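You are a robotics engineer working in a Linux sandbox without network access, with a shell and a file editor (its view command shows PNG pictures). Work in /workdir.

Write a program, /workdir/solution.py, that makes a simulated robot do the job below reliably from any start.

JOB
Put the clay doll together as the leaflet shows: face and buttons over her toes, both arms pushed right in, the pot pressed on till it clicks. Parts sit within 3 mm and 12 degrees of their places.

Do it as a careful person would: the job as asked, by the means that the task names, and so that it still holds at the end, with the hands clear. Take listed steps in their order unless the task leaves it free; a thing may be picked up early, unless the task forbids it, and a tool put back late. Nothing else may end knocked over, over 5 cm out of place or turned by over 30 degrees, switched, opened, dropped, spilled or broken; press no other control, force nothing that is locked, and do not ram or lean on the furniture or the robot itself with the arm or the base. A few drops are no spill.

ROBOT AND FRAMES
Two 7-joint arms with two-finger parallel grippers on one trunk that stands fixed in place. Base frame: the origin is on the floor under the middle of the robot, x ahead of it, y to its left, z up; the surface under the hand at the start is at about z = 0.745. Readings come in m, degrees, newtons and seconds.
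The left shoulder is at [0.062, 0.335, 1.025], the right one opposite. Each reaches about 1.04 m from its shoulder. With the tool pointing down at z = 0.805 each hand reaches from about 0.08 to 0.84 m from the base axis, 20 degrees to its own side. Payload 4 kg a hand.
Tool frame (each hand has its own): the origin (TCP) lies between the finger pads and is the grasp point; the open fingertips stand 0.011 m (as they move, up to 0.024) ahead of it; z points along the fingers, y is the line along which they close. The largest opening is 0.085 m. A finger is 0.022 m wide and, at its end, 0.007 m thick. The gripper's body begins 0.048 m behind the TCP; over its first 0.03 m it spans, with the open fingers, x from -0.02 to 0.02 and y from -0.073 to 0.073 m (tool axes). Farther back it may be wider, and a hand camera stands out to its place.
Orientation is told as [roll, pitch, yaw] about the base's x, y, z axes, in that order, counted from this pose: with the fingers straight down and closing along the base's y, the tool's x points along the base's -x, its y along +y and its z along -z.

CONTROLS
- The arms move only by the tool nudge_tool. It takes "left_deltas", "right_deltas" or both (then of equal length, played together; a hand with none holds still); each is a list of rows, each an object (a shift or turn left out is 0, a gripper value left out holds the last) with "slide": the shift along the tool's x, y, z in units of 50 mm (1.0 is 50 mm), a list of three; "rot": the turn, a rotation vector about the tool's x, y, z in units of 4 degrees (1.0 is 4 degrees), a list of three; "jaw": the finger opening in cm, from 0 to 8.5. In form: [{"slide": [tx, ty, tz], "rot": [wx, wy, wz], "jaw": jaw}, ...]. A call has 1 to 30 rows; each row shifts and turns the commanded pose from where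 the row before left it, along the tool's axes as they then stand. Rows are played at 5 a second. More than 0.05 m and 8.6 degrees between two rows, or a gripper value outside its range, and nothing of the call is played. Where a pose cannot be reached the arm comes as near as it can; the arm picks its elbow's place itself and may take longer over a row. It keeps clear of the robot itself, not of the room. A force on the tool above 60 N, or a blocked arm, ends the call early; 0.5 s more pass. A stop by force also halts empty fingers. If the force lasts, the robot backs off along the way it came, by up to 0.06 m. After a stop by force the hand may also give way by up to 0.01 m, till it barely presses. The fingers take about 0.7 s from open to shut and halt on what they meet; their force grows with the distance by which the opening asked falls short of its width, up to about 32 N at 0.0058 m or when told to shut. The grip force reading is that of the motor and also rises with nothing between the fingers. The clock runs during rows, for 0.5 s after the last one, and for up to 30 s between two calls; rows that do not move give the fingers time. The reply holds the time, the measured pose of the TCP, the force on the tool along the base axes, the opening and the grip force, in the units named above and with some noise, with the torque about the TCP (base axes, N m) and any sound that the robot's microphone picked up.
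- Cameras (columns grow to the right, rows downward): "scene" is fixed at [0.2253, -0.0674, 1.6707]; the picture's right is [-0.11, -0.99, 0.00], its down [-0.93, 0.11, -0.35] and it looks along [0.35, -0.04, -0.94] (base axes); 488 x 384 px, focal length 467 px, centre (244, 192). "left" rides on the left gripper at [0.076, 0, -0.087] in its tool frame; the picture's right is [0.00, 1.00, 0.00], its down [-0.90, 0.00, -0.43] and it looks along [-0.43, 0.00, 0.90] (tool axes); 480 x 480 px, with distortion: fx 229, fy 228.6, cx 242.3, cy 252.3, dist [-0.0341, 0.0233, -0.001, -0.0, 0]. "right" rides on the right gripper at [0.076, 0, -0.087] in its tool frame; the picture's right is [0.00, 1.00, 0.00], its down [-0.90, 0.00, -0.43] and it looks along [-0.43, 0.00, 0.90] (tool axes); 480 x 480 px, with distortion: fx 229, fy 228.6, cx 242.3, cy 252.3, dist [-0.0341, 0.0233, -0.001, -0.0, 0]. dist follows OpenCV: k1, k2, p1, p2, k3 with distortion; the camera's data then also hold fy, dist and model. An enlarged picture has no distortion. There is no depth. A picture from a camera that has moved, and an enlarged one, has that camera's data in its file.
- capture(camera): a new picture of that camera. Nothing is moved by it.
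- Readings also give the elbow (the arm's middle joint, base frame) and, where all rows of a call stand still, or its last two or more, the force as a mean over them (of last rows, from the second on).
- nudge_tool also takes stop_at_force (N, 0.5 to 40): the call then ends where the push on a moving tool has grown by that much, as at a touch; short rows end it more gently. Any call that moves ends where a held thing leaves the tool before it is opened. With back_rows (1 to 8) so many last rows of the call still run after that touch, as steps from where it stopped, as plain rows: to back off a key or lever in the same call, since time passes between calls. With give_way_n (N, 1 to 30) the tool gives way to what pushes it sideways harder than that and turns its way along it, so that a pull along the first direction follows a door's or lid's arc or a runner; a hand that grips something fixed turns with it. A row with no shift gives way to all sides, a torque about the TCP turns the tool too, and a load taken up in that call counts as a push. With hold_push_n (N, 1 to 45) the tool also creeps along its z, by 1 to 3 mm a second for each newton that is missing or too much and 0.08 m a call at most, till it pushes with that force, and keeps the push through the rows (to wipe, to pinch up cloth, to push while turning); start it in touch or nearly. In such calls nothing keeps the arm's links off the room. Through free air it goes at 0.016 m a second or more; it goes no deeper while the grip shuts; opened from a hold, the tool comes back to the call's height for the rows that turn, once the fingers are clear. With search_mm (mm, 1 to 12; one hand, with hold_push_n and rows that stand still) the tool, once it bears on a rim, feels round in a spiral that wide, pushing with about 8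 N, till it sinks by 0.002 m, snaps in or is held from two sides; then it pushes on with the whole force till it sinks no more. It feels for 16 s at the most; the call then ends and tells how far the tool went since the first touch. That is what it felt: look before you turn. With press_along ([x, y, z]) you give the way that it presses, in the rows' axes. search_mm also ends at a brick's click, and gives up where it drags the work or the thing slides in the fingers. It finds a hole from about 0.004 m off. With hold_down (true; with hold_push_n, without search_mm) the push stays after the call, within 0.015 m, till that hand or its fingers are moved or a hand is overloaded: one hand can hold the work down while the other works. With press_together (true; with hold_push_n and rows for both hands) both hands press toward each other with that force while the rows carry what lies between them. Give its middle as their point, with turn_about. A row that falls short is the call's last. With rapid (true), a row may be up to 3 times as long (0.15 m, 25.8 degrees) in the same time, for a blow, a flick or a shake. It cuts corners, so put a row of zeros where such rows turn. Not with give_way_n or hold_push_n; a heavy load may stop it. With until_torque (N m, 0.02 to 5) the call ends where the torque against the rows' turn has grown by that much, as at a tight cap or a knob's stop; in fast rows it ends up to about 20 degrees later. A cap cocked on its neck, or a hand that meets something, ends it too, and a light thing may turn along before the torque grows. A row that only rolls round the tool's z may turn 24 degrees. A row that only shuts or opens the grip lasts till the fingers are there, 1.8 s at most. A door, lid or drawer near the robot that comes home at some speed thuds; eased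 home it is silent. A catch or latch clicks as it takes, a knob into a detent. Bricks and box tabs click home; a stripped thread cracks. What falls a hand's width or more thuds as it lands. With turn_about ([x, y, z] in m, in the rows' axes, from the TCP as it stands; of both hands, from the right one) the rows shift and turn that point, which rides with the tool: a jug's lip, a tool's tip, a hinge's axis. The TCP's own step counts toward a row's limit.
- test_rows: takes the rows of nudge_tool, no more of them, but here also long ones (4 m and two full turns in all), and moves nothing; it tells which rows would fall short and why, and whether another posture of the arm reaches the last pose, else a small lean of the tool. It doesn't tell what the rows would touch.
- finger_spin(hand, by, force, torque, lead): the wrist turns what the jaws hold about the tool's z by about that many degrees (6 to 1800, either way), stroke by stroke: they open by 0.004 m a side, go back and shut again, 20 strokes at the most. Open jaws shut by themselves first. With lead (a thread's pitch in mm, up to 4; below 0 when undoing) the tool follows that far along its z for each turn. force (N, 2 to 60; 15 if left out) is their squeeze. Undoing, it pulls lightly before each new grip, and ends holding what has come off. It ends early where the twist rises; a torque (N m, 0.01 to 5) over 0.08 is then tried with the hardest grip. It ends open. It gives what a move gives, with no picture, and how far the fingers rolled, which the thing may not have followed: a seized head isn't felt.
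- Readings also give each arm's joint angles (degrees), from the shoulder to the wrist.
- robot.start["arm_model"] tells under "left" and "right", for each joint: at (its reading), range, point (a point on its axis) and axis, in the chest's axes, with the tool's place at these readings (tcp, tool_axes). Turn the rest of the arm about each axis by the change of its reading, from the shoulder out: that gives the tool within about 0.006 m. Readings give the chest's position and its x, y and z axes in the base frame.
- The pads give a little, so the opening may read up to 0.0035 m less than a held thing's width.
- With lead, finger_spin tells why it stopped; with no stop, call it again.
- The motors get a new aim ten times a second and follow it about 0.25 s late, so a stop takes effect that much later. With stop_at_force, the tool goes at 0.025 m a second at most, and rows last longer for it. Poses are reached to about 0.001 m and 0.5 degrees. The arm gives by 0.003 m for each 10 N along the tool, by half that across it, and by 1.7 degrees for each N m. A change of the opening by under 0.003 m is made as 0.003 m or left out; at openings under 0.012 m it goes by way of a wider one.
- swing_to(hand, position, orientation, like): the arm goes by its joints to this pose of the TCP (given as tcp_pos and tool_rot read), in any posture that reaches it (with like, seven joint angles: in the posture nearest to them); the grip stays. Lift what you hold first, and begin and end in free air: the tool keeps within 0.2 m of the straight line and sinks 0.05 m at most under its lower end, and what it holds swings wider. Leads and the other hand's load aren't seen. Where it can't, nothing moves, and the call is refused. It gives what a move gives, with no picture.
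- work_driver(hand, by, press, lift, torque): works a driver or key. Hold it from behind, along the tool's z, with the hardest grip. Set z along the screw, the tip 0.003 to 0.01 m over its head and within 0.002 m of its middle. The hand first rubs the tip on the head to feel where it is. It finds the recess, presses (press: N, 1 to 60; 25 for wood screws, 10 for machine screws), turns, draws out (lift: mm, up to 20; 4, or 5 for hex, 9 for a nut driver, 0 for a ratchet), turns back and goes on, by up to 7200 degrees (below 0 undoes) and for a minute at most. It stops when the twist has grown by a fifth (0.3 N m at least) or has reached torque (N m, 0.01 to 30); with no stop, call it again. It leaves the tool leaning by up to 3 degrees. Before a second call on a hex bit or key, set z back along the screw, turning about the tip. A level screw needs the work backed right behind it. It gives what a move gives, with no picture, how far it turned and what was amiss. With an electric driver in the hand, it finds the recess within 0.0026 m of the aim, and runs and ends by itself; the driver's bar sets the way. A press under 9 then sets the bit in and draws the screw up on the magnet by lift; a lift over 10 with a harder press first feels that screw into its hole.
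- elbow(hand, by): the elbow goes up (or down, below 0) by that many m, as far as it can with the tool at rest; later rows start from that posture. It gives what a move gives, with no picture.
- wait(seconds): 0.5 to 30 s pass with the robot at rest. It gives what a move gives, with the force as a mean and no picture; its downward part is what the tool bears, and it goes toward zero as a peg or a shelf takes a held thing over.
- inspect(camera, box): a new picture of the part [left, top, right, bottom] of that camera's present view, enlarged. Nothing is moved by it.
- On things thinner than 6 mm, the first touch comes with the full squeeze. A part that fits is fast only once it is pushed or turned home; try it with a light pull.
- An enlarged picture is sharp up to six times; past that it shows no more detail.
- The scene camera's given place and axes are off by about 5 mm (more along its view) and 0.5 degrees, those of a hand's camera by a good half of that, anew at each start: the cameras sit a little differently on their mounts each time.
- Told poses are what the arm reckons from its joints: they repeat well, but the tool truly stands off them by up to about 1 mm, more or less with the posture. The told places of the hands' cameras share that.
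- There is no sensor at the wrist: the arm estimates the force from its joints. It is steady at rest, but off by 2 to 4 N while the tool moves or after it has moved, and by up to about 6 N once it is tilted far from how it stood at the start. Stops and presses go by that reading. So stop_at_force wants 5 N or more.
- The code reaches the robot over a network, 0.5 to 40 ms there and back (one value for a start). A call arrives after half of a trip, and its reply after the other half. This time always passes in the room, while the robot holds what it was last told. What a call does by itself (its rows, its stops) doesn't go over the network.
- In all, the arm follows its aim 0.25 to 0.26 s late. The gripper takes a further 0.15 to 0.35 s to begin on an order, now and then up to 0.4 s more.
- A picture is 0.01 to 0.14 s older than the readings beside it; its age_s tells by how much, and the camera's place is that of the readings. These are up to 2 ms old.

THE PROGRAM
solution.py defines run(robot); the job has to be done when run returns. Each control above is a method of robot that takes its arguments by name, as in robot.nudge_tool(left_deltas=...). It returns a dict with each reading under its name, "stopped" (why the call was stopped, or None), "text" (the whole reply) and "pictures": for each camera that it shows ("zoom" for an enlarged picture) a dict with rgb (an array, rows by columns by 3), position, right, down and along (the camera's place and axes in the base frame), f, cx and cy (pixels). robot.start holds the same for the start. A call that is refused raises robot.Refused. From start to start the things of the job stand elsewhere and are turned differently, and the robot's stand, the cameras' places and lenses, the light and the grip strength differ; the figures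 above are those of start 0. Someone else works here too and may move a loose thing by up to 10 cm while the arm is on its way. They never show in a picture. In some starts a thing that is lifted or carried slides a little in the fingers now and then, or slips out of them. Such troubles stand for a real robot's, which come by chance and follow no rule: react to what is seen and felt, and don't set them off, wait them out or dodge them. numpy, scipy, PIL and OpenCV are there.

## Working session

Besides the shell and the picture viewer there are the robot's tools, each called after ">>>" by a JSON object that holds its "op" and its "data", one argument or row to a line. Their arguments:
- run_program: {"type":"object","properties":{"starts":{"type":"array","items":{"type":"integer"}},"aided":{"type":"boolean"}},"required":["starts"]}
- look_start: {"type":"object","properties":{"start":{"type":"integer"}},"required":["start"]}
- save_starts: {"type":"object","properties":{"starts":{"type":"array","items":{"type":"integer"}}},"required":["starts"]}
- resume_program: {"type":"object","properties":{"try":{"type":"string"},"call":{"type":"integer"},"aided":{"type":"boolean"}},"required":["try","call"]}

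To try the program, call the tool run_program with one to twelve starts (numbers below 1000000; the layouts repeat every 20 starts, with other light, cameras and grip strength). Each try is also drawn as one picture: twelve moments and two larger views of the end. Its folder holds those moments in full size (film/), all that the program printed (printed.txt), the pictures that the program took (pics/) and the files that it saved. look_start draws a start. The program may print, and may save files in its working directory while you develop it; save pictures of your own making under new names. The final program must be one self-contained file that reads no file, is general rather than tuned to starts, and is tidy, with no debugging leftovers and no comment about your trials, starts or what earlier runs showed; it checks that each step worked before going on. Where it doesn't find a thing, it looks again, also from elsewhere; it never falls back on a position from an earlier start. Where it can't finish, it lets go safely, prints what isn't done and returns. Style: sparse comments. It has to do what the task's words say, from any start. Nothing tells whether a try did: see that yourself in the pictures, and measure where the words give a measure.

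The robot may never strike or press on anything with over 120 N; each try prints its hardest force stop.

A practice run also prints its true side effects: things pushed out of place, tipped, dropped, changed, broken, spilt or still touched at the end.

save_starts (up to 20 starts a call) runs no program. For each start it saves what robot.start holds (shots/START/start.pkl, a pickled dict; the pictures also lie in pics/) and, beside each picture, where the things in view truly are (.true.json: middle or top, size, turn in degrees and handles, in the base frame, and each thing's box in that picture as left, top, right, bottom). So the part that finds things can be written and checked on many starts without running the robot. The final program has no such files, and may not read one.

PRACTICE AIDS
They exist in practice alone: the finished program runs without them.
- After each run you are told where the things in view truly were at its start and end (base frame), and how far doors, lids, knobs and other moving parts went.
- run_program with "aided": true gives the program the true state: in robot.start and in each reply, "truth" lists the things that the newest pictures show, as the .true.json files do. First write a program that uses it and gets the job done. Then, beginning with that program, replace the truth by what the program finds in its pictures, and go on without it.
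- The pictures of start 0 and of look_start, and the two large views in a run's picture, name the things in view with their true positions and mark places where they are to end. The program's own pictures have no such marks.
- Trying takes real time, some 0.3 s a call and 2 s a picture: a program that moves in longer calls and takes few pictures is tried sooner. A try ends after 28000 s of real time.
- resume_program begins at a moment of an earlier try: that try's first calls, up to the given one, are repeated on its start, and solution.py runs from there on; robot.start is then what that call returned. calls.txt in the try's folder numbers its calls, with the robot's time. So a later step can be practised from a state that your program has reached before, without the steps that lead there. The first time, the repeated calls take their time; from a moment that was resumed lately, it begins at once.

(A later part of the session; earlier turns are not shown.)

```bash
cd /workdir && cat src/i_take.py
```

```text
# ---------------------------------------------------------------- taking parts

SLACK = 11 * MM
STANDOFF = 35 * MM
HANDOVER_COST = 5


def can_share(grip, width, second, second_width):
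    """Whether a second hand can take a part from the first."""
    if grip[:3, 2] @ second[:3, 2] > 0.2:
        return False
    to_second = inv(second) @ grip
    return all(gripper(second_width + b).room(apply(to_second, gripper(width + a).cloud)) > 1.5 * MM
               for a, b in ((0, 0), (SLACK, 0), (0, SLACK)))


class Handler(Lookout):
    """Chooses grips, picks parts up and passes them from hand to hand."""

    def facing(self, arm, part, grips):
        """The grips, turned about the part as far as it looks alike, so that the hand comes from its own side."""
        turns = np.array([pose(R=turn(EZ, 360 * k / part.turns)) for k in range(part.turns)])
        tools = self.seat(part) @ turns[:, None] @ grips
        return turns[(arm.side * (tools[..., 1, 2] + 0.15 * tools[..., 1, 0])).argmin(0)] @ grips

    def grip_costs(self, arm, obstacles, tools, widths, way, leeway=0):
        """What it costs to come to each tool pose, to shut the fingers there and to go along a way."""
        costs = np.full(len(tools), np.inf)
        for k in np.flatnonzero(tools[:, 2, 2] < 0):
            T, width, rooms = tools[k], widths[k], []
            coming = [(backed(T, share * STANDOFF), width + SLACK) for share in (0, 0.5, 1)]
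            for place, opening in ((T, width), *coming, (shifted(T, way / 2), width), (shifted(T, way), width)):
                rooms.append(obstacles.room(place, opening) + leeway)
                if rooms[-1] < 0:
                    break
            else:
                costs[k] = np.mean(2 / (1 + np.array(rooms) / (2 * MM)))
        free = np.flatnonzero(np.isfinite(costs))
        if len(free):
            ends = np.array([shifted(T, way) for T in tools[free]])
            costs[free] += (arm.chain.postures(tools[free])[1] + arm.chain.postures(ends)[1]) / 2
        return costs + 3 * np.maximum(0, arm.side * tools[:, 1, 2])

    def mount_costs(self, arm, part, grips, widths, drop=1.5 * MM, leeway=0):
        seat = self.seat(part)
        outward = seat[:3, :3] @ part.outward
        tools = shifted(seat, outward * (0 if part.snaps else drop)) @ self.facing(arm, part, grips)
        _, distinct, alike = np.unique(tools.reshape(-1, 16).round(4), return_index=True, return_inverse=True, axis=0)
        costs = self.grip_costs(arm, self.obstacles([part]), tools[distinct], np.take(widths, distinct),
                                outward * (part.depth + 10 * MM), leeway)
        from_far_side = arm.side * tools[:, 1, 2] > 0.35
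        return np.where(from_far_side, np.inf, costs[alike.ravel()] + 0.8 * (0.7 - tools[:, 2, 0]) ** 2)

    def lowest(self, arm):
        """How near to its seat the hand can bring its part; None if the grip won't do."""
        leeway = (1 if arm.load.snaps else 0.3) * MM
        for drop in np.array([1, 2, 3, 5, 8]) * MM:
            if np.isfinite(self.mount_costs(arm, arm.load, arm.grip[None], [arm.opening], drop, leeway)[0]):
                return drop

    def in_stand(self, part):
        return part.side and gap(part.T, self.home(part))[0] < PEG

    def way_out(self, part):
        if self.engaged(part):
            return (part.depth + 15 * MM - self.misfit(part)[0]) * EZ
        return self.board.T[:3, :3] @ part.outward * (PEG + 5 * MM) if self.in_stand(part) else 25 * MM * EZ

    def pick_costs(self, arm, part):
        grips, widths, _ = part.grips
        tools = part.T @ grips
        return self.grip_costs(arm, self.obstacles([part]), tools, widths, self.way_out(part)) + 8 * tools[:, 2, 1] ** 2

    def ranked_grips(self, part, costs):
        """Hands and grips, by the given costs of getting them and of going on to the doll or to a handover."""
        grips, widths, risks = part.grips
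        mounting = {arm: risks + self.mount_costs(arm, part, grips, widths) for arm in self.arms}
        choices = []
        for arm, cost in costs.items():
            choices += [(cost[k] + mounting[arm][k], arm, k) for k in cheapest(cost + mounting[arm], 40)]
            onward = mounting[self.other(arm)]
            for k in cheapest(cost + risks, 400)[::5]:
                crowding = 2 * grips[:, :3, 2] @ grips[k, :3, 2] + 3 * np.abs(grips[:, :3, 1] @ grips[k, :3, 1])
                seconds = (onward[j] for j in cheapest(onward + crowding, 60)
                           if can_share(grips[k], widths[k], grips[j], widths[j]))
                choices.append((cost[k] + risks[k] + HANDOVER_COST + next(seconds, 100), arm, k))
        return [(arm, grips[k], widths[k]) for _, arm, k in sorted(choices, key=lambda choice: choice[0])]

    def grasp(self, arm, part, grip, width, play):
        """Closes in on a part while looking at it, and shuts the fingers on it."""
        arm.grip, arm.attempts = grip, 0
        arm.open(width + SLACK)
        self.travel(arm, backed(part.T @ grip, STANDOFF))
        retreat = arm.aim
        try:
            for standoff in (12 * MM, 0):
                expected = part.T
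                if not follow([arm.look(part.points).of([part])], part, *play) or gap(part.T, expected)[0] > 13 * MM:
                    part.T = expected
                    raise Trouble(f"the {part.name} isn't where it was")
                goal = backed(part.T @ grip, standoff)
                arm.move(goal, 6 * MM, pause=2)
            arm.settle(goal, 0.3 * MM, 3)
            arm.shut()
            if abs(arm.opening - width) > 5 * MM:
                raise Trouble(f"the fingers missed the {part.name}")
        except Trouble:
            part.lost = self.other(arm).load is not part
            arm.open(width + SLACK)
            arm.move(retreat, 8 * MM)
            raise

    def let_go(self, arm):
        arm.open(arm.opening + SLACK)
        arm.move(backed(arm.aim, STANDOFF), 8 * MM)

    def pick(self, part):
        choices = self.ranked_grips(part, {arm: self.pick_costs(arm, part) for arm in self.arms})
        if not choices:
            raise Trouble(f"there is no way to take the {part.name}")
        arm, grip, width = choices[0]
        self.park(self.other(arm))
        in_stand, on_doll, way = self.in_stand(part), self.engaged(part), self.way_out(part)
        self.grasp(arm, part, grip, width, ((3, 3, 0.5), 0.05 if in_stand else (0.3, 0.3, 2)))
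        arm.hold(part)
        if in_stand:
            self.draw_out(arm, way)
        elif not on_doll:
            arm.move(shifted(arm.aim, way), 3 * MM)
        elif not self.take_off(arm, way):
            raise Trouble(f"the {part.name} is fast on the doll")
        return arm

    def take_off(self, arm, way):
        """Draws the held part off the doll. If she comes along with it, it is left on her and the answer is False."""
        part, inside = arm.load, arm.aim
        before = self.doll_shift(self.whole_doll(arm))
        arm.move(shifted(inside, 12 * MM * unit(way)), 3 * MM, pause=2)
        after = self.doll_shift(self.whole_doll(arm))
        part.fast = part.snaps if before is None else after is None or np.linalg.norm(after - before) > 5 * MM
        if part.fast:
            arm.move(inside, 3 * MM)
            self.let_go(arm)
            part.lost = True
        else:
            arm.move(shifted(inside, way), 4 * MM)
        return not part.fast

    def draw_out(self, arm, way):
        """Levels an arm that sags in its stand and draws it out. The hand yields sideways, so the board stays put."""
        level = pose(arm.load.T[:3, 3], self.board.T[:3, :3])
        arm.move(level @ inv(arm.load.T) @ arm.aim)
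        for _ in range(8):
            force = arm.force - arm.free_force
            arm.move(shifted(arm.aim, way / 8 + 0.1 * MM * (force - unit(way) * (force @ unit(way)))))

    def check_load(self, arm):
        """Finds how the part sits in the fingers; with the other hand's camera too if it has slid far."""
        arm.play([arm.aim] * 2)
        part, other = arm.load, self.other(arm)
        if not follow([arm.look(part.points).of([part])], part, 2):
            self.park(other)
            self.travel(arm, pose((0.45, 0.1 * arm.side, 1.02), aim(-90 * arm.side, 45, True)))
            around = part.centre + (part.mesh.radius + 15 * MM) * directions(20)
            self.take_view(other, around, lambda rays: 8 * (rays @ arm.tool[:3, 1]) ** 2, [arm.tool])
            views = [hand.look(around) for hand in (arm, other)]
            recognise(part, views, part.centre)
            if not present(views, part):
                self.put_down(arm)
                raise Trouble(f"the {part.name} can't be made out in the fingers")
            part.face_up(-arm.tool[:3, 2])
        arm.hold(part)

    def put_down(self, arm):
        """Sets the part down on a free spot of the board."""
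        part, obstacles = arm.load, self.obstacles([arm.load], self.other(arm))
        load = apply(inv(arm.grip), part.cloud)
        spots = apply(self.board.T, list(product(np.arange(-0.08, 0.09, 0.02), np.arange(-0.22, 0.23, 0.02), [0.01])))
        spots = spots[np.argsort(-obstacles.tree.query(spots)[0])[:30]]
        axes = [aim(*angles) for angles in product(np.array([-120, -90, -60]) * arm.side, (5, 25, 45), (False, True))]
        poses = np.array([pose(spot - R @ load.mean(0) * [1, 1, 0] - ((load @ R[2]).min() + 8 * MM) * EZ, R)
                          for spot in spots for R in axes])
        costs = self.grip_costs(arm, obstacles, poses, [arm.opening] * len(poses), 25 * MM * EZ)
        for T in poses[cheapest(costs - 3 * (poses @ inv(arm.grip))[:, 2, 2] + np.linspace(0, 2, len(poses)), 1)]:
            self.travel(arm, shifted(T, 25 * MM * EZ))
            arm.move(T, 4 * MM)
            self.let_go(arm)
            part.lost = True

    def meeting(self, arm, grip, width):
        """A pose of the held part in which both hands can have it, or None."""
        other, part = self.other(arm), arm.load
        R = Rotation.random(8000, np.random.default_rng(0)).as_matrix()
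        ease = sum(R @ G[:3, 2] @ unit([-0.1, -hand.side, -0.7]) for hand, G in ((arm, arm.grip), (other, grip)))
        places = [(x, self.board.T[1, 3] / 2, z) for x in (0.42, 0.5) for z in (0.87, 0.94, 1.02)]
        poses = np.array([pose(place - M @ part.mesh.centre, M) for M in R[np.argsort(-ease)[:60]] for place in places])
        costs = arm.chain.postures(poses @ arm.grip)[1] + other.chain.postures(poses @ grip)[1] + 8 * poses[:, 2, 3]
        obstacles = self.obstacles([part])
        for T in poses[cheapest(costs, 100)]:
            if all(obstacles.room(backed(T @ G, back), opening + SLACK) > 20 * MM
                   for G, opening in ((arm.grip, arm.opening), (grip, width)) for back in (0, STANDOFF)):
                return T

    def hand_over(self, arm):
        other, part = self.other(arm), arm.load
        costs = [2 * grip[:3, 2] @ arm.grip[:3, 2] if can_share(arm.grip, arm.opening, grip, width) else np.inf
                 for grip, width in zip(*part.grips[:2])]
        for _, grip, width in self.ranked_grips(part, {other: np.array(costs)})[:20]:
            place = self.meeting(arm, grip, width)
            if place is not None:
                break
        else:
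            self.put_down(arm)
            raise Trouble(f"there is no way to pass the {part.name} on")
        self.park(other)
        self.travel(arm, place @ arm.grip)
        self.check_load(arm)
        self.grasp(other, part, grip, width, (1.5, 1))
        self.let_go(arm)
        other.load, other.grip = part, grip
        self.park(arm)
        self.check_load(other)


def cheapest(costs, count):
    return np.argsort(costs)[:min(count, np.isfinite(costs).sum())]
```

```bash
cd /workdir && cat src/j_fit.py
```

```text
# ---------------------------------------------------------------- putting parts on

HARDEST_PUSH = 42


class Squeeze:
    """Both hands close in on the doll from her sides. They share the way as given, so that she stays where she is."""

    def __init__(self, job, shares, lifts=0):
        self.job, self.shares = job, np.array(shares) / sum(shares)
        self.inward = np.array([-arm.side * job.bodice.T[:3, 1] for arm in job.arms])
        self.start = self.tips + np.outer(lifts, EZ)
        self.unloaded = [shifted(arm.aim, -tip) for arm, tip in zip(job.arms, self.tips)]

    @property
    def tips(self):
        return np.array([apply(arm.tool, 20 * MM * EZ) for arm in self.job.arms])

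    @property
    def gain(self):
        return ((self.tips - self.start) * self.inward).sum()

    @property
    def push(self):
        return (np.array([arm.free_force - arm.force for arm in self.job.arms]) * self.inward).sum() / 2

    def play(self, plans):
        arms = self.job.arms
        reply = self.job.call("nudge_tool", **{f"{arm.name}_deltas": arm.rows(plan) for arm, plan in zip(arms, plans)})
        try:
            arms[0].check(reply, plans[0][-1])
        finally:
            arms[1].check(reply, plans[1][-1])

    def close_in(self, way, wiggle=0):
        """Steers both hands back to their lines, and goes on as far as they are in line with each other."""
        plans, misses = [], self.start + self.gain * self.shares[:, None] * self.inward - self.tips
        way *= np.clip(1.3 - np.linalg.norm(misses[0] - misses[1]) / (1.2 * MM), 0.25, 1)
        for arm, miss, inward, share in zip(self.job.arms, misses, self.inward, self.shares):
            goal = shifted(arm.aim, miss * [0.6, 0.5, 0.8] + way * inward)
            circle = [shifted(goal, share * wiggle * turn(inward, a) @ EZ) for a in range(0, 360, 72) if wiggle]
            plans.append(circle + [goal])
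        self.play(plans)

    def ease_off(self):
        for left in (3, 2, 1):
            self.play([[shifted(arm.aim, (shifted(T, tip) - arm.aim)[:3, 3] / left)]
                       for arm, T, tip in zip(self.job.arms, self.unloaded, self.tips)])


class Fitting:
    """One hand puts the part that it holds on the doll. The other one watches, and holds the doll where needed."""

    def __init__(self, job, arm):
        self.job, self.arm, self.helper, self.part = job, arm, job.other(arm), arm.load
        self.entry = self.part.depth + 4 * MM
        self.side_views, self.own_views, self.braced = [], [], False
        self.free_force = arm.free_force

    @property
    def outward(self):
        return self.job.seat(self.part)[:3, :3] @ self.part.outward

    @property
    def mouth(self):
        """Points around the place where the part first meets the doll."""
        return apply(self.job.seat(self.part), (self.part.depth - PEG) * self.part.outward + 12 * MM * directions(20))

    def station(self, out):
        """The tool's pose when the part is so far out of its seat."""
        return shifted(self.job.seat(self.part), out * self.outward) @ self.arm.grip

    def beside(self):
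        """The tool's pose short of the entry, with the part out of its camera's way to the doll."""
        def hidden(tool):
            mouth = apply(inv(tool), self.mouth)
            by_part = self.part.mesh.hides(apply(arm.grip, eye), apply(arm.grip, mouth))
            off_picture = unit(mouth - eye) @ arm.mount[:3, 2] < 0.72
            return max(0.3, np.mean(by_part | off_picture | gripper(arm.opening).mesh.hides(eye, mouth)))

        def room(tool):
            return obstacles.room(tool, arm.opening, arm.carried)

        arm, obstacles = self.arm, self.job.obstacles([self.part])
        T, eye = self.station(self.entry + 6 * MM), arm.mount[:3, 3]
        way = unit(T[:3, :3] @ (eye - 0.05 * EZ) * [1, 1, 0]) * (min(self.part.mesh.radius, 0.03) + 0.025)
        poses = np.array([shifted(T, far * turn(EZ, angle) @ way)
                          for angle in (0, 45, -45, 90, -90, 135, -135, 180) for far in (1, 1.5)])
        return min((tool for tool in poses[np.isfinite(arm.chain.postures(poses)[1])]
                    if room(tool) > 4 * MM and room((tool + T) / 2) > MM), key=hidden, default=T)

    def measure(self):
        """Finds the part and the doll in both hands' pictures."""
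        job, part = self.job, self.part
        now = [hand.look(np.vstack([part.points, self.mouth])).of([part]) for hand in (self.arm, self.helper)]
        now[1].T = self.side_views[0].T
        follow(now, part)
        self.fit_views([view.of(job.doll, [part]) for view in now], (1.5, 0.6, 0.3))
        if not present(now, part):
            raise Trouble(f"the {part.name} has slid in the fingers")
        self.arm.hold(part)

    def fit_views(self, now, reaches):
        pivot = pose(self.mouth.mean(0))
        plays = [Play([self.part], 2, 5, pose(self.part.centre)), Play(self.side_views + now[1:], 1.5, 0.2, pivot),
                 Play(self.own_views + now[:1], 0, 0.1, pivot), *self.job.doll_plays()]
        fit(self.own_views + self.side_views + now, plays, reaches)

    def line_up(self):
        job, arm, helper, outward = self.job, self.arm, self.helper, self.outward
        arm.grip = job.facing(arm, self.part, arm.grip[None])[0]
        sight = unit(self.mouth.mean(0) - apply(self.station(self.entry), arm.mount[:3, 3]))
        if arm.side * (arm.tool - job.plinth.T)[1, 3] < 0.05:
            job.park(helper, arm)
        helper.open(0.085)
        beside = self.beside()
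        job.take_view(helper, self.mouth, lambda rays: 10 * (rays @ outward + 0.15) ** 2 + 6 * (rays @ sight) ** 2,
                      [self.station(self.entry), self.station(0), beside])
        beside = inv(job.plinth.T) @ beside
        self.side_views = [job.check_doll(helper), helper.look(self.mouth, 15 * MM).of(job.doll)]
        job.travel(arm, job.plinth.T @ beside)
        shift = job.doll_shift(job.whole_doll(arm))
        if shift is not None and np.linalg.norm(shift) > 3 * MM:
            for member in job.doll + self.side_views:
                member.T = shifted(member.T, shift)
        self.own_views = [job.whole_doll(arm), arm.look(self.mouth, 15 * MM).of(job.doll)]
        self.fit_views([], (4, 2, 1, 0.5))
        self.measure()
        if job.lowest(arm) is None:
            raise Trouble(f"the {self.part.name} has turned in the fingers")
        arm.move(self.station(self.entry + 6 * MM), 0.01)
        self.centre()

    def centre(self):
        self.arm.move(self.station(self.entry), 2 * MM, pause=2)
        for _ in range(4):
            meant = self.station(self.entry)
            self.arm.settle(meant, 0.4 * MM, 2)
            if self.push > 10:
                raise Trouble(f"the {self.part.name} meets the doll too soon")
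            self.measure()
            distance, angle = gap(*(T @ inv(self.arm.grip) for T in (meant, self.station(self.entry))))
            if distance < 0.7 * MM and angle < (4 if self.part.flat else 2):
                before = self.arm.force
                self.arm.settle(self.station(self.entry), 0.3 * MM, 3)
                self.free_force = (before + self.arm.force) / 2
                return
        raise Trouble(f"the {self.part.name} won't line up")

    @property
    def push(self):
        return (self.arm.force - self.free_force) @ self.outward

    @property
    def out(self):
        return (self.arm.tool - self.station(0))[:3, 3] @ self.outward

    def step(self, way, offset=0, steering=0.5):
        """Goes in by a way, steering the tool's reading onto the part's line."""
        arm, outward = self.arm, self.outward
        miss = (self.station(self.out) - arm.tool)[:3, 3] + offset
        arm.move(shifted(arm.aim, steering * miss - way * outward), 4 * MM)

    def advance(self, end, step, offset=0):
        """Goes in till the part is so far out of its seat. False where it is held back."""
        for _ in range(60):
            if self.out < end + 0.5 * MM:
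                return True
            self.step(min(self.out - end, step), offset)
            if self.push > 5:
                break
        self.ease_off()
        return False

    def ease_off(self):
        self.step((self.arm.aim - self.arm.tool)[:3, 3] @ self.outward, steering=0)

    def thread(self):
        """Lowers the part over the rod. Where it catches on the square shoulder, it is tried a little aside."""
        shoulder, end = ROD_SHOULDER - self.part.place[2], self.job.lowest(self.arm) or 8 * MM
        for k in range(12):
            offset = turn(EZ, 137.5 * k) @ EX * 0.3 * MM * np.sqrt(k)
            if self.advance(shoulder - 5 * MM, 1.2 * MM, offset):
                self.advance(end, 8 * MM, offset)
            if self.out < end + (1.5 + k) * MM:
                return
            self.step(-3 * MM, offset)
        raise Trouble(f"the {self.part.name} catches on the rod")

    def press(self):
        """Pushes the pot on till it clicks, and eases off."""
        self.advance(self.part.depth - 4 * MM, MM)
        clicks = self.job.clicks
        for _ in range(30):
            if self.job.clicks > clicks or self.push > HARDEST_PUSH:
                break
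            self.step(MM, steering=0)
        self.step(MM, steering=0)
        self.ease_off()
        self.part.fast = self.job.clicks > clicks

    def start_peg(self):
        """Works an arm's peg into its socket as far as the grip bears; one on the limb bears less."""
        def slip():
            held = self.part.T
            follow([self.arm.look(self.part.points).of([self.part])], self.part, 2)
            return (self.part.T - held)[:3, 3] @ self.outward

        holding = np.array([arm is self.arm for arm in self.job.arms])
        squeeze, before = Squeeze(self.job, holding, 0.3 * MM * holding), slip()
        for _ in range(25):
            squeeze.close_in(1.5 * MM, 2 * MM * (squeeze.push > 6 and squeeze.gain < 3 * MM))
            if squeeze.push > 14 or squeeze.gain > (PEG if self.arm.opening > 11.5 * MM else PEG / 2):
                break
        squeeze.ease_off()
        if squeeze.gain + before - slip() < 1.8 * MM:
            raise Trouble(f"the {self.part.name}'s peg won't go in")

    def brace(self):
        """The helper takes the bodice by its front and back."""
        job, helper = self.job, self.helper
        grips, widths, risks = job.bodice.grips
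        k = np.flatnonzero(np.abs(grips[:, 0, 1]) > 0.9)
        tools, width = job.bodice.T @ grips[k], widths[k[0]]
        pushing = apply(self.station(-2 * MM), gripper(self.arm.opening).cloud)
        costs = job.grip_costs(helper, job.obstacles([job.bodice], self.arm, [pushing]), tools, widths[k], 0 * EZ)
        if np.isinf(costs).all():
            raise Trouble("there is no way to hold the doll")
        job.come_to_doll(helper, tools[(costs + risks[k]).argmin()], width + SLACK)
        self.braced = True
        helper.shut()

    def carry_out(self):
        self.line_up()
        try:
            if self.part.side:
                self.advance(PEG - 1.5 * MM, MM)
                self.brace()
                self.start_peg()
            elif self.part.snaps:
                self.press()
            else:
                self.thread()
            self.job.let_go(self.arm)
        finally:
            if self.arm.load:
                self.job.take_off(self.arm, max(self.entry + 6 * MM - self.out, 12 * MM) * self.outward)
            if self.braced:
                self.job.let_go(self.helper)


class Job(Handler):
    def come_to_doll(self, arm, T, opening):
        """Takes a hand to a pose at the doll, as its own camera sees her."""
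        arm.open(opening)
        self.travel(arm, backed(T, STANDOFF))
        shift = self.doll_shift(arm.look(self.bodice.points, 25 * MM).of(self.doll))
        if shift is None:
            self.plinth.lost = True
            raise Trouble("the doll isn't where it was")
        for standoff in (STANDOFF - 5 * MM, 0):
            arm.move(backed(shifted(T, shift), standoff), 6 * MM)
        arm.settle(arm.aim, 0.3 * MM, 3)
        arm.free_force = arm.force

    def press_arms(self):
        """Presses both arms home: one hand holds the raised limb, the other pushes with shut fingers."""
        limbs, at_doll = self.parts[-2:], []
        outs = [max(self.misfit(part)[0], 0.5 * MM) for part in limbs]
        spots = np.array([(0, 11.6, 6), (0, -13, 7.5)]) * MM
        try:
            for arm, part, spot, opening in zip(self.arms, limbs, spots, (0.02, 0)):
                ends = pose(apply(part.T, spot), self.bodice.T[:3, :3] @ aim(-90 * part.side, 77, True))
                self.come_to_doll(arm, backed(ends, fingertip(5 * MM)), opening)
                at_doll.append(arm)
            self.arms[0].shut()
            if self.arms[0].opening < 5 * MM:
                limbs[0].lost = True
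                raise Trouble("the fingers missed the raised arm")
            sags = [(self.seat(part) - part.T)[2] @ [*6 * MM * part.outward, 1] for part in limbs]
            squeeze, gains = Squeeze(self, np.add(outs, [0, 1.5 * MM]), sags), []
            for _ in range(60):
                squeeze.close_in(1.8 * MM)
                gains.append(squeeze.gain)
                stalled = len(gains) > 3 and gains[-1] - gains[-4] < 0.5 * MM and gains[-1] > sum(outs)
                if squeeze.push > (28 if stalled else HARDEST_PUSH) or gains[-1] > sum(outs) + 8 * MM:
                    break
            squeeze.ease_off()
        finally:
            for arm in at_doll[::-1]:
                self.let_go(arm)

    def get_hold(self, part):
        """Gets a part into a hand that can put it on. Where that keeps failing it changes hands, then is set down."""
        arm = next((arm for arm in self.arms if arm.load), None) or self.pick(part)
        self.check_load(arm)
        for _ in range(4):
            arm.attempts = (arm.attempts + 1) % 5
            if not arm.attempts:
                break
            if arm.attempts < 3 and self.lowest(arm) is not None:
                return arm
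            self.hand_over(arm)
            arm = self.other(arm)
        self.put_down(arm)
        raise Trouble(f"no grip on the {part.name} leads to the doll")

    def put_on(self, part):
        """One attempt to get a part on the doll, from wherever it is."""
        if self.plinth.lost:
            self.find_doll()
        if part.lost:
            self.park(*self.arms)
            self.check_seat(self.free_hand(self.plinth.centre), part)
        if part in self.doll:
            return
        if part.lost:
            self.find(part)
        arm = self.get_hold(part)
        Fitting(self, arm).carry_out()
        self.park(arm)
        self.check_seat(self.other(arm), part)
        if part not in self.doll:
            raise Trouble(f"the {part.name} isn't on the doll")

    def finish(self):
        """One attempt to get both arms right in, with the pot still in its place."""
        for part in self.parts[-3:]:
            self.insist(self.put_on, part)
        self.press_arms()
        self.park(*self.arms)
        loose = [part.name for part in self.parts[-3:] if not self.check_seat(self.free_hand(self.plinth.centre), part)]
        if loose:
            raise Trouble(f"not right home: {', '.join(loose)}")

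    def insist(self, step, *parts, tries=12):
        """Repeats a step till it works: each time from rest, and less keen on the grips that were tried."""
        for left in reversed(range(tries)):
            grips = [arm.grip for arm in self.arms]
            try:
                return step(*parts)
            except Trouble as trouble:
                if not left:
                    raise
                print(f"Trying again: {trouble}.")
            for part, (arm, grip) in product(parts, zip(self.arms, grips)):
                if arm.grip is not grip:
                    part.distrust(arm.grip)
            self.withdraw()

    def withdraw(self):
        for arm in 2 * sorted(self.arms, key=lambda arm: arm.load is not None):
            try:
                self.park(arm)
            except Trouble:
                self.other(arm).rest_beyond(0.5)

    def assemble(self):
        self.insist(self.survey, tries=3)
        for part in self.parts:
            self.insist(self.put_on, part)
        self.insist(self.finish, tries=4)

    def stand_clear(self):
        self.withdraw()
        for arm in self.arms:
            if arm.load:
                with suppress(Trouble):
                    self.put_down(arm)
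        self.withdraw()


def run(robot):
    job = Job(robot)
    try:
        job.assemble()
        print("The doll is together.")
    except Trouble as trouble:
        missing = [part.name for part in job.parts if part not in job.doll]
        print(f"Not done: {', '.join(missing) or 'pressing the arms right in'} ({trouble}).")
    finally:
        job.stand_clear()
```

```bash
cd /workdir && cat src/e_vision.py
```

```text
# ---------------------------------------------------------------- vision

def camera_pose(picture):
    axes = np.stack([picture["right"], picture["down"], picture["along"]], 1)
    return pose(picture["position"], Rotation.from_matrix(axes).as_matrix())


def lookup(image, xy):
    """Interpolated values of an image at points (..., 2); 0 outside of it."""
    flat = np.asarray(xy, np.float32).reshape(-1, 2)
    padded = np.resize(flat, (-(-len(flat) // 1024), 1024, 2))
    values = cv2.remap(image, padded, None, cv2.INTER_LINEAR).reshape(padded.size // 2, -1)[:len(flat)]
    return values.reshape(xy.shape[:-1] + image.shape[2:])


def likeness(rgb):
    """For each known colour, how like it the pixels are: from -1 to 1."""
    r, g, b = np.moveaxis(np.float32(rgb) + 3, -1, 0)
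    chroma, brightness = 3 * (r - g + 1j * (g - b)) / (r + g + b), np.maximum(np.maximum(r, g), b) / 255
    maps = np.empty((len(COLOURS), *r.shape), np.float32)
    for k, (first, last, width, (low, high)) in enumerate(COLOURS.values()):
        way = complex(*last) - complex(*first)
        d = (chroma - complex(*first)) / way
        like = np.exp(-0.5 * np.minimum(np.abs(d - d.real.clip(0, 1)) * abs(way) / width, 6) ** 2)
        lit = (0.5 + 8 * np.minimum(brightness - low, high - brightness)).clip(0, 1)
        maps[k] = 2.2 * lit * like / (like + 0.1) - 1
    return maps


class View:
    """An undistorted picture with its camera's pose."""

    def __init__(self, picture, T, gains=1, screens=()):
        self.T, self.gains, self.screens = T, gains, list(screens)
        self.f, self.c = picture["f"], np.array([picture["cx"], picture["cy"]]) - 0.5
        self.rgb = np.ascontiguousarray(picture["rgb"], np.uint8)
        if picture.get("dist") is not None:
            K = np.array([[self.f, 0, self.c[0]], [0, self.f, self.c[1]], [0, 0, 1]])
            lens = K * [1, picture["fy"] / self.f, 1]
            self.rgb = cv2.undistort(self.rgb, lens, np.array(picture["dist"], float), None, K)
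        self.size = np.array(self.rgb.shape[1::-1])
        self.groups = []

    def reduced(self, by):
        rgb = cv2.resize(self.rgb, None, fx=1 / by, fy=1 / by, interpolation=cv2.INTER_AREA)
        cx, cy = (self.c + 0.5) / by
        return View({"rgb": rgb, "f": self.f / by, "cx": cx, "cy": cy}, self.T, self.gains, self.screens)

    def of(self, *groups):
        """Sets what is to be fitted in this view: lists of things that are matched together."""
        self.groups = [list(group) for group in groups]
        return self

    @cached_property
    def grain(self):
        tone = np.sqrt(cv2.GaussianBlur(self.rgb.astype(np.float32), (0, 0), 1.0) + 6)
        gx, gy = cv2.Scharr(tone, -1, 1, 0) / 32, cv2.Scharr(tone, -1, 0, 1) / 32
        return np.dstack([(gx * gx - gy * gy).sum(2), 2 * (gx * gy).sum(2)])

    @cached_property
    def likeness(self):
        return likeness(cv2.GaussianBlur(self.rgb, (0, 0), 0.8) * self.gains)

    def project(self, points):
        p = (points - self.T[:3, 3]) @ self.T[:3, :3]
        return self.f * p[..., :2] / np.maximum(p[..., 2:], 1e-3) + self.c

    def inside(self, pixels, border=4):
        return ((pixels > border) & (pixels < self.size - 1 - border)).all(-1)

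    def hidden(self, points):
        """Which points are hidden: by the fitted things as they stand now, by all else as it stood at the time."""
        fitted = [thing for group in self.groups for thing in group]
        hidden = np.zeros(len(points), bool)
        for thing, T in [*((thing, thing.T) for thing in fitted), *(s for s in self.screens if s[0] not in fitted)]:
            back = inv(T)
            hidden[~hidden] = thing.mesh.hides(apply(back, self.T[:3, 3]), apply(back, points[~hidden]))
        return hidden

    def unexplained(self, sought):
        """1 where the picture shows nothing known but the bare board or table, else 0."""
        mask = np.ones(self.rgb.shape[:2], np.uint8)
        for thing, T in self.screens:
            if thing is not sought:
                mesh = thing.mesh
                corners = apply(T, mesh.vertices)[mesh.quads[mesh.colours != list(COLOURS).index("purple")]]
                ahead = ((corners - self.T[:3, 3]) @ self.T[:3, 2] > 0.02).all(1)
                for quad in np.rint(self.project(corners[ahead])).astype(np.int32):
                    cv2.fillConvexPoly(mask, quad, 0)
        return cv2.erode(mask, None).astype(np.float32)

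    def edginess(self, pixels, normals):
        """How steeply the picture changes along the normals, and not across them."""
        g = lookup(self.grain, pixels)
        nx, ny = normals[..., 0], normals[..., 1]
        along = g[..., 0] * (nx * nx - ny * ny) + g[..., 1] * 2 * nx * ny
        return np.sqrt(np.maximum(0, 3 * along - 2 * np.hypot(g[..., 0], g[..., 1])))

    def outline(self, thing, count=320):
        """Visible points on a thing's outlines and creases, and their normals in the picture."""
        mesh, T = thing.mesh, thing.T
        eye = apply(inv(T), self.T[:3, 3])
        facing = (((eye - mesh.middles) * mesh.normals).sum(1) > 0)[mesh.flanks]
        edges = np.flatnonzero((facing[:, 0] != facing[:, 1]) | (mesh.sharp & facing[:, 0]))
        ends = self.project(apply(T, mesh.vertices))[mesh.edges[edges]]
        lengths = np.minimum(np.linalg.norm(ends[:, 1] - ends[:, 0], axis=1), 3000)
        marks = np.arange(1, lengths.sum(), 2.5)
        k = np.searchsorted(np.cumsum(lengths), marks).clip(0, len(lengths) - 1)
        share = (1 - (np.cumsum(lengths)[k] - marks) / lengths[k])[:, None]
        corners = mesh.vertices[mesh.edges[edges[k]]]
        points = apply(T, corners[:, 0] * (1 - share) + corners[:, 1] * share)
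        keep = np.flatnonzero(self.inside(self.project(points)))
        keep = keep[::max(1, len(keep) // count)]
        k, points = k[keep], points[keep]
        normals = unit(ends[k, 1] - ends[k, 0])[:, ::-1] * [-1, 1] * np.where(facing[edges[k], :1], 1, -1)
        seen = ~self.hidden(points + 0.08 * MM * normals @ self.T[:3, :2].T)
        return points[seen], normals[seen]

    def match(self, pixels, normals, reach):
        """Where an outline lies in the picture: first shifted as a whole, then point by point."""
        if reach > 3:
            steps = np.linspace(-reach, reach, 2 * int(min(reach / 1.4, 22)) + 1)
            shifts = np.stack(np.meshgrid(steps, steps), -1).reshape(-1, 1, 2)
            e = self.edginess(pixels[::2] + shifts, normals[::2])
            score = (e / (e + 0.15)).mean(1) * (1 - 0.15 * (shifts[:, 0] ** 2).sum(1) / reach ** 2)
            pixels = pixels + shifts[score.argmax()]
        width = np.clip(reach / 2, 1.2, 4)
        offsets = np.arange(-20, 21) * 0.4
        line = pixels[:, None] + offsets[:, None] * normals[:, None]
        along = normals[:, None, ::-1] * [-1, 1]
        e = sum(self.edginess(line + t * along, normals[:, None]) for t in (-1.5, 0, 1.5)) / 3
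        before, middle, after = e[:, :-2], e[:, 1:-1], e[:, 2:]
        strength = ((middle >= before) & (middle > after)) * middle ** 2 / (middle ** 2 + 0.1 ** 2)
        best = np.arange(len(e)), (strength * np.exp(-0.5 * (offsets[1:-1] / width) ** 2)).argmax(1)
        fine = 0.2 * (before[best] - after[best]) / np.minimum(before[best] + after[best] - 2 * middle[best], -1e-9)
        offset = offsets[1:-1][best[1]] + fine.clip(-0.2, 0.2)
        return pixels + offset[:, None] * normals, strength[best] * (np.abs(offset) < 2.5 * width)

    def support(self, thing):
        """For each visible point of a thing's outline, whether the picture has an edge there."""
        points, normals = self.outline(thing)
        if len(points) < 10:
            return np.zeros(0, bool)
        pixels = self.project(points)
        found, strength = self.match(pixels, normals, 3)
        allowed = 0.8 + 0.1 * MM * self.f / np.linalg.norm(points - self.T[:3, 3], axis=1)
        return (np.linalg.norm(found - pixels, axis=1) < allowed) & (strength > 0.4)

    def accounted(self, thing):
        """How many of the picture's edge pixels lie on a thing's outline."""
        edges = np.argwhere(np.linalg.norm(self.grain, axis=2) > 0.1)[:, ::-1]
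        outline = self.project(self.outline(thing, 1000)[0])
        return np.isfinite(cKDTree(outline).query(edges, distance_upper_bound=2)[0]).sum()


def agreement(views, *things):
    """The share of the things' outlines that the pictures bear out."""
    support = np.concatenate([view.support(thing) for view in views for thing in things])
    return support.sum() / max(len(support), 30)


def colouring(views, thing):
    """The share of a thing's visible surface that has its colour in the pictures."""
    points, colours, _, _ = thing.mesh.looks
    points, right = apply(thing.T, points + thing.mesh.centre), []
    for view in views:
        pixels = view.project(points)
        seen = view.inside(pixels) & ~view.hidden(points)
        column, row = np.rint(pixels[seen]).astype(int).T
        like = likeness(cv2.GaussianBlur(view.rgb, (0, 0), 0.8)[row, column] * view.gains)
        right.extend(like[colours[seen], np.arange(len(row))] > -0.5)
    return np.sum(right) / max(len(right), 10)


def present(views, thing):
    edges = agreement(views, thing)
    return edges > 0.35 and edges + 0.5 * colouring(views, thing) > 0.65


class Play:
    """How far some things or views may shift (mm) and turn (degrees) together: in a frame, or each in its own."""

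    def __init__(self, members, mm, degrees, frame=None):
        self.members, self.frame = list(members), frame
        self.spread = np.concatenate([np.ones(3) * mm * MM, np.radians(np.ones(3) * degrees)]) + 1e-7

    def slopes(self, member, points, gradients):
        if member not in self.members:
            return np.zeros((len(points), 6))
        F = member.T if self.frame is None else self.frame
        return np.hstack([gradients @ F[:3, :3], np.cross(points - F[:3, 3], gradients) @ F[:3, :3]])

    def move(self, step):
        for member in self.members:
            F = member.T if self.frame is None else self.frame
            T = F @ twist(step) @ inv(F) @ member.T
            member.T = pose(T[:3, 3], Rotation.from_matrix(T[:3, :3]).as_matrix())


def misfits(view, group, plays, reach):
    """For points of a group's outline: how the plays move them, their distance from an edge, its weight and noise."""
    outlines = [view.outline(thing) for thing in group]
    points, normals = (np.vstack(pieces) for pieces in zip(*outlines))
    if len(points) < 15:
        return None
    pixels = view.project(points)
    scale = (points - view.T[:3, 3]) @ view.T[:3, 2] / view.f
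    found, strength = view.match(pixels, normals, reach / np.median(scale))
    gradients = np.column_stack([normals, -((pixels - view.c) * normals).sum(1) / view.f]) @ view.T[:3, :3].T
    cuts = np.cumsum([len(outline[0]) for outline in outlines])[:-1]
    pieces = list(zip(group, np.split(points, cuts), np.split(gradients, cuts)))
    slopes = [np.vstack([play.slopes(*piece) for piece in pieces]) - play.slopes(view, points, gradients)
              for play in plays]
    return np.hstack(slopes), ((pixels - found) * normals).sum(1) * scale, strength, np.hypot(0.6 * scale, 0.06 * MM)


def fit(views, plays, reaches=(3, 1.5, 0.7, 0.3)):
    """Moves things and views within their plays till the outlines lie on edges; reaches (mm) say how far to look."""
    stiffness = np.concatenate([play.spread for play in plays]) ** -2.0
    moved = np.zeros(len(stiffness))
    for reach in np.array(reaches) * MM:
        rows = [row for view in views for group in view.groups if (row := misfits(view, group, plays, reach))]
        if not rows:
            return
        J, errors, strength, noise = (np.concatenate(column) for column in zip(*rows))
        step = np.zeros(len(moved))
        for k in range(7):
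            width = np.maximum(noise, reach * 0.55 ** k)
            weights = 0.12 * strength / (width ** 2 + (errors + J @ step) ** 2) * np.sqrt(width / noise)
            step = -np.linalg.solve(J.T @ (J * weights[:, None]) + np.diag(stiffness),
                                    J.T @ (errors * weights) + stiffness * moved)
        moved += step
        for play, part in zip(plays, step.reshape(-1, 6)):
            play.move(part)


def follow(views, thing, mm=3, degrees=8):
    """Refits a thing that may have moved a little: ever wider, then from guesses. False if it is gone."""
    start, results, rng = thing.T, [], np.random.default_rng(0)
    small = [view.reduced(2).of([thing]) for view in views]
    for k, reaches in enumerate([(), (3, 2, 1), (8, 4, 2, 1.5, 1)] + [(3, 2, 1)] * 25):
        thing.T = start if k < 3 else best_of(results)
        play = Play([thing], mm, degrees, pose(thing.centre))
        play.move(0.6 * play.spread * rng.normal(size=6) * (k >= 3))
        fit(small, [play], reaches)
        fit(views, [Play([thing], np.divide(mm, 2), np.divide(degrees, 2), pose(thing.centre))], (1, 0.5, 0.3))
        results.append((agreement(views, thing) - 0.012 * min(k, 4), thing.T))
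        if results[-1][0] > 0.78:
            break
    thing.T = best_of(results)
    return present(views, thing)


def colour_scores(mesh, view, maps, R, centres):
    """For many poses of a mesh (axes and centre): the area that shows the right colour, less that which doesn't."""
    points, colours, sides, shown = mesh.looks
    toward = np.einsum("ni,nij->nj", unit(view.T[:3, 3] - centres), R)
    blend = np.maximum(0, toward @ sides.T - 0.93)
    pixels = view.project(points @ R.transpose(0, 2, 1) + centres[:, None])
    column, row = np.rint(pixels).astype(int).clip(0, view.size - 1).transpose(2, 0, 1)
    return ((blend / blend.sum(1, keepdims=True)) @ shown * maps[colours, row, column]).sum(1) / shown.sum(1).mean()


def likely_poses(thing, views, centre, count, upright=False):
    """Distinct poses near a place in which a thing's colours suit the pictures, with their scores."""
    rng, axes, bulk = np.random.default_rng(0), EZ if upright else np.ones(3), thing.mesh.looks[0].mean(0)
    maps = [np.minimum(view.likeness, 1.2 * view.unexplained(thing) - 0.2) for view in views]

    def scores(R, centres):
        return sum(colour_scores(thing.mesh, *pair, R, centres) for pair in zip(views, maps)) / len(views)

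    for scatter, kept in ((8 * MM, 15), (0.7 * MM, 45)):
        R = Rotation.from_quat(rng.normal(size=(2000, 4)) * [*axes, 1]).as_matrix()
        centres = centre - R @ bulk + scatter * rng.normal(size=(2000, 3))
        best = np.argsort(-scores(R, centres))[:kept]
        for size in 0.85 ** np.arange(12):
            steps = size * rng.normal(size=(kept * 16, 6)) * (np.arange(kept * 16) % 16 > 0)[:, None]
            R = Rotation.from_rotvec(0.2 * axes * steps[:, 3:]).as_matrix() @ np.repeat(R[best], 16, 0)
            centres = np.repeat(centres[best], 16, 0) + (MM + scatter / 4) * steps[:, :3]
            score = scores(R, centres)
            best = score.reshape(kept, 16).argmax(1) + 16 * np.arange(kept)
        centre = (centres + R @ bulk)[score.argmax()]
    found = []
    for k in best[np.argsort(-score[best])]:
        T = pose(centres[k] - R[k] @ thing.mesh.centre, R[k])
        if all(gap(T, other)[1] > 14 for other, _ in found):
            found.append((T, score[k]))
    return found[:count]


def best_of(results):
    return max(results, key=lambda result: result[0])[1]


def recognise(thing, views, centre):
    """Sets a thing's pose from two close views of a place. The first round brings the views in line with each other."""
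    def merit():
        return agreement(views, thing) + 0.5 * np.log(50 + sum(view.accounted(thing) for view in small))

    views, poses = [view.of([thing]) for view in views], []
    small = [view.reduced(2).of([thing]) for view in views]
    for _ in range(2):
        results = []
        poses += likely_poses(thing, small, centre, 8) + likely_poses(thing, small, centre, 4, upright=True)
        for thing.T, colours in poses:
            fit(small, [Play([thing], 5, 30, pose(thing.centre))], (2, 1.5, 1, 1))
            fit(views, [Play([thing], 3, 10, pose(thing.centre))], (0.8, 0.5))
            results.append((merit() + 0.7 * colours, thing.T))
        thing.T = best_of(results)
        fit(views, [Play([thing], 3, 10, pose(thing.centre)), Play(views[1:] + small[1:], 0.5, 0)], (1.5, 0.5, 0.3))
    T, results = thing.T, []
    for angle in range(0, 90, 5) if thing.turns == 4 else (0, 180):
        thing.T = T @ pose(R=turn(EZ, angle))
        fit(views, [Play([thing], 2, 5, pose(thing.centre))], (0.5, 0.3))
        results.append((merit() + 0.7 * colouring(views, thing), thing.T))
    thing.T = best_of(results)


def table_grid(spacing):
    x, y = np.meshgrid(np.arange(0.12, 1, spacing), np.arange(-0.7, 0.7, spacing), indexing="ij")
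    return np.stack([x, y, 0 * x], -1)


def sightings(thing, views, board):
    """Places where a patch of the thing's size shows its colours, the likeliest first."""
    mesh, spacing = thing.mesh, 2.5 * MM
    _, colours, _, shown = mesh.looks
    shares = np.bincount(colours, shown.sum(0), len(COLOURS)) / shown.sum()
    radius = np.sqrt(shown.sum(1).mean() / np.pi) / spacing
    grid = table_grid(spacing) + (TABLE + BOARD[2] / 2 + min(np.ptp(mesh.vertices, axis=0).min() / 2, 15 * MM)) * EZ
    sums = 0
    for view in views:
        like = view.likeness[shares > 0.15].max(0).clip(0, 1)
        busy = (np.linalg.norm(view.grain, axis=2) > 0.1).astype(np.float32)
        layers = np.dstack([like, busy, np.ones_like(like)]) * view.unexplained(thing)[..., None]
        sums += lookup(layers, view.project(grid))

    def mean(layer, width):
        blurred = cv2.GaussianBlur(sums, (0, 0), width * radius)
        return blurred[..., layer] / (blurred[..., 2] + 0.15)

    score = (mean(0, 0.5) - 1.4 * mean(0, 2)) * np.minimum(1, 8 * mean(1, 0.8))
    wide = np.ones((int(3 * radius),) * 2, np.uint8)
    too_large = cv2.morphologyEx((mean(0, 0.3) > 0.25).astype(np.uint8), cv2.MORPH_OPEN, wide)
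    score *= 1 - 0.7 * cv2.dilate(too_large, wide)
    off_board = np.maximum(0, np.abs(apply(inv(board.T), grid)) - BOARD)[..., :2]
    score *= (score > 0.03) / (1 + (off_board ** 2).sum(2) / 0.08 ** 2)
    places = []
    while len(places) < 3 and score.max() > 0:
        places.append(grid.reshape(-1, 3)[score.argmax()])
        score[np.linalg.norm(grid - places[-1], axis=2) < mesh.radius + 15 * MM] = 0
    return places
```

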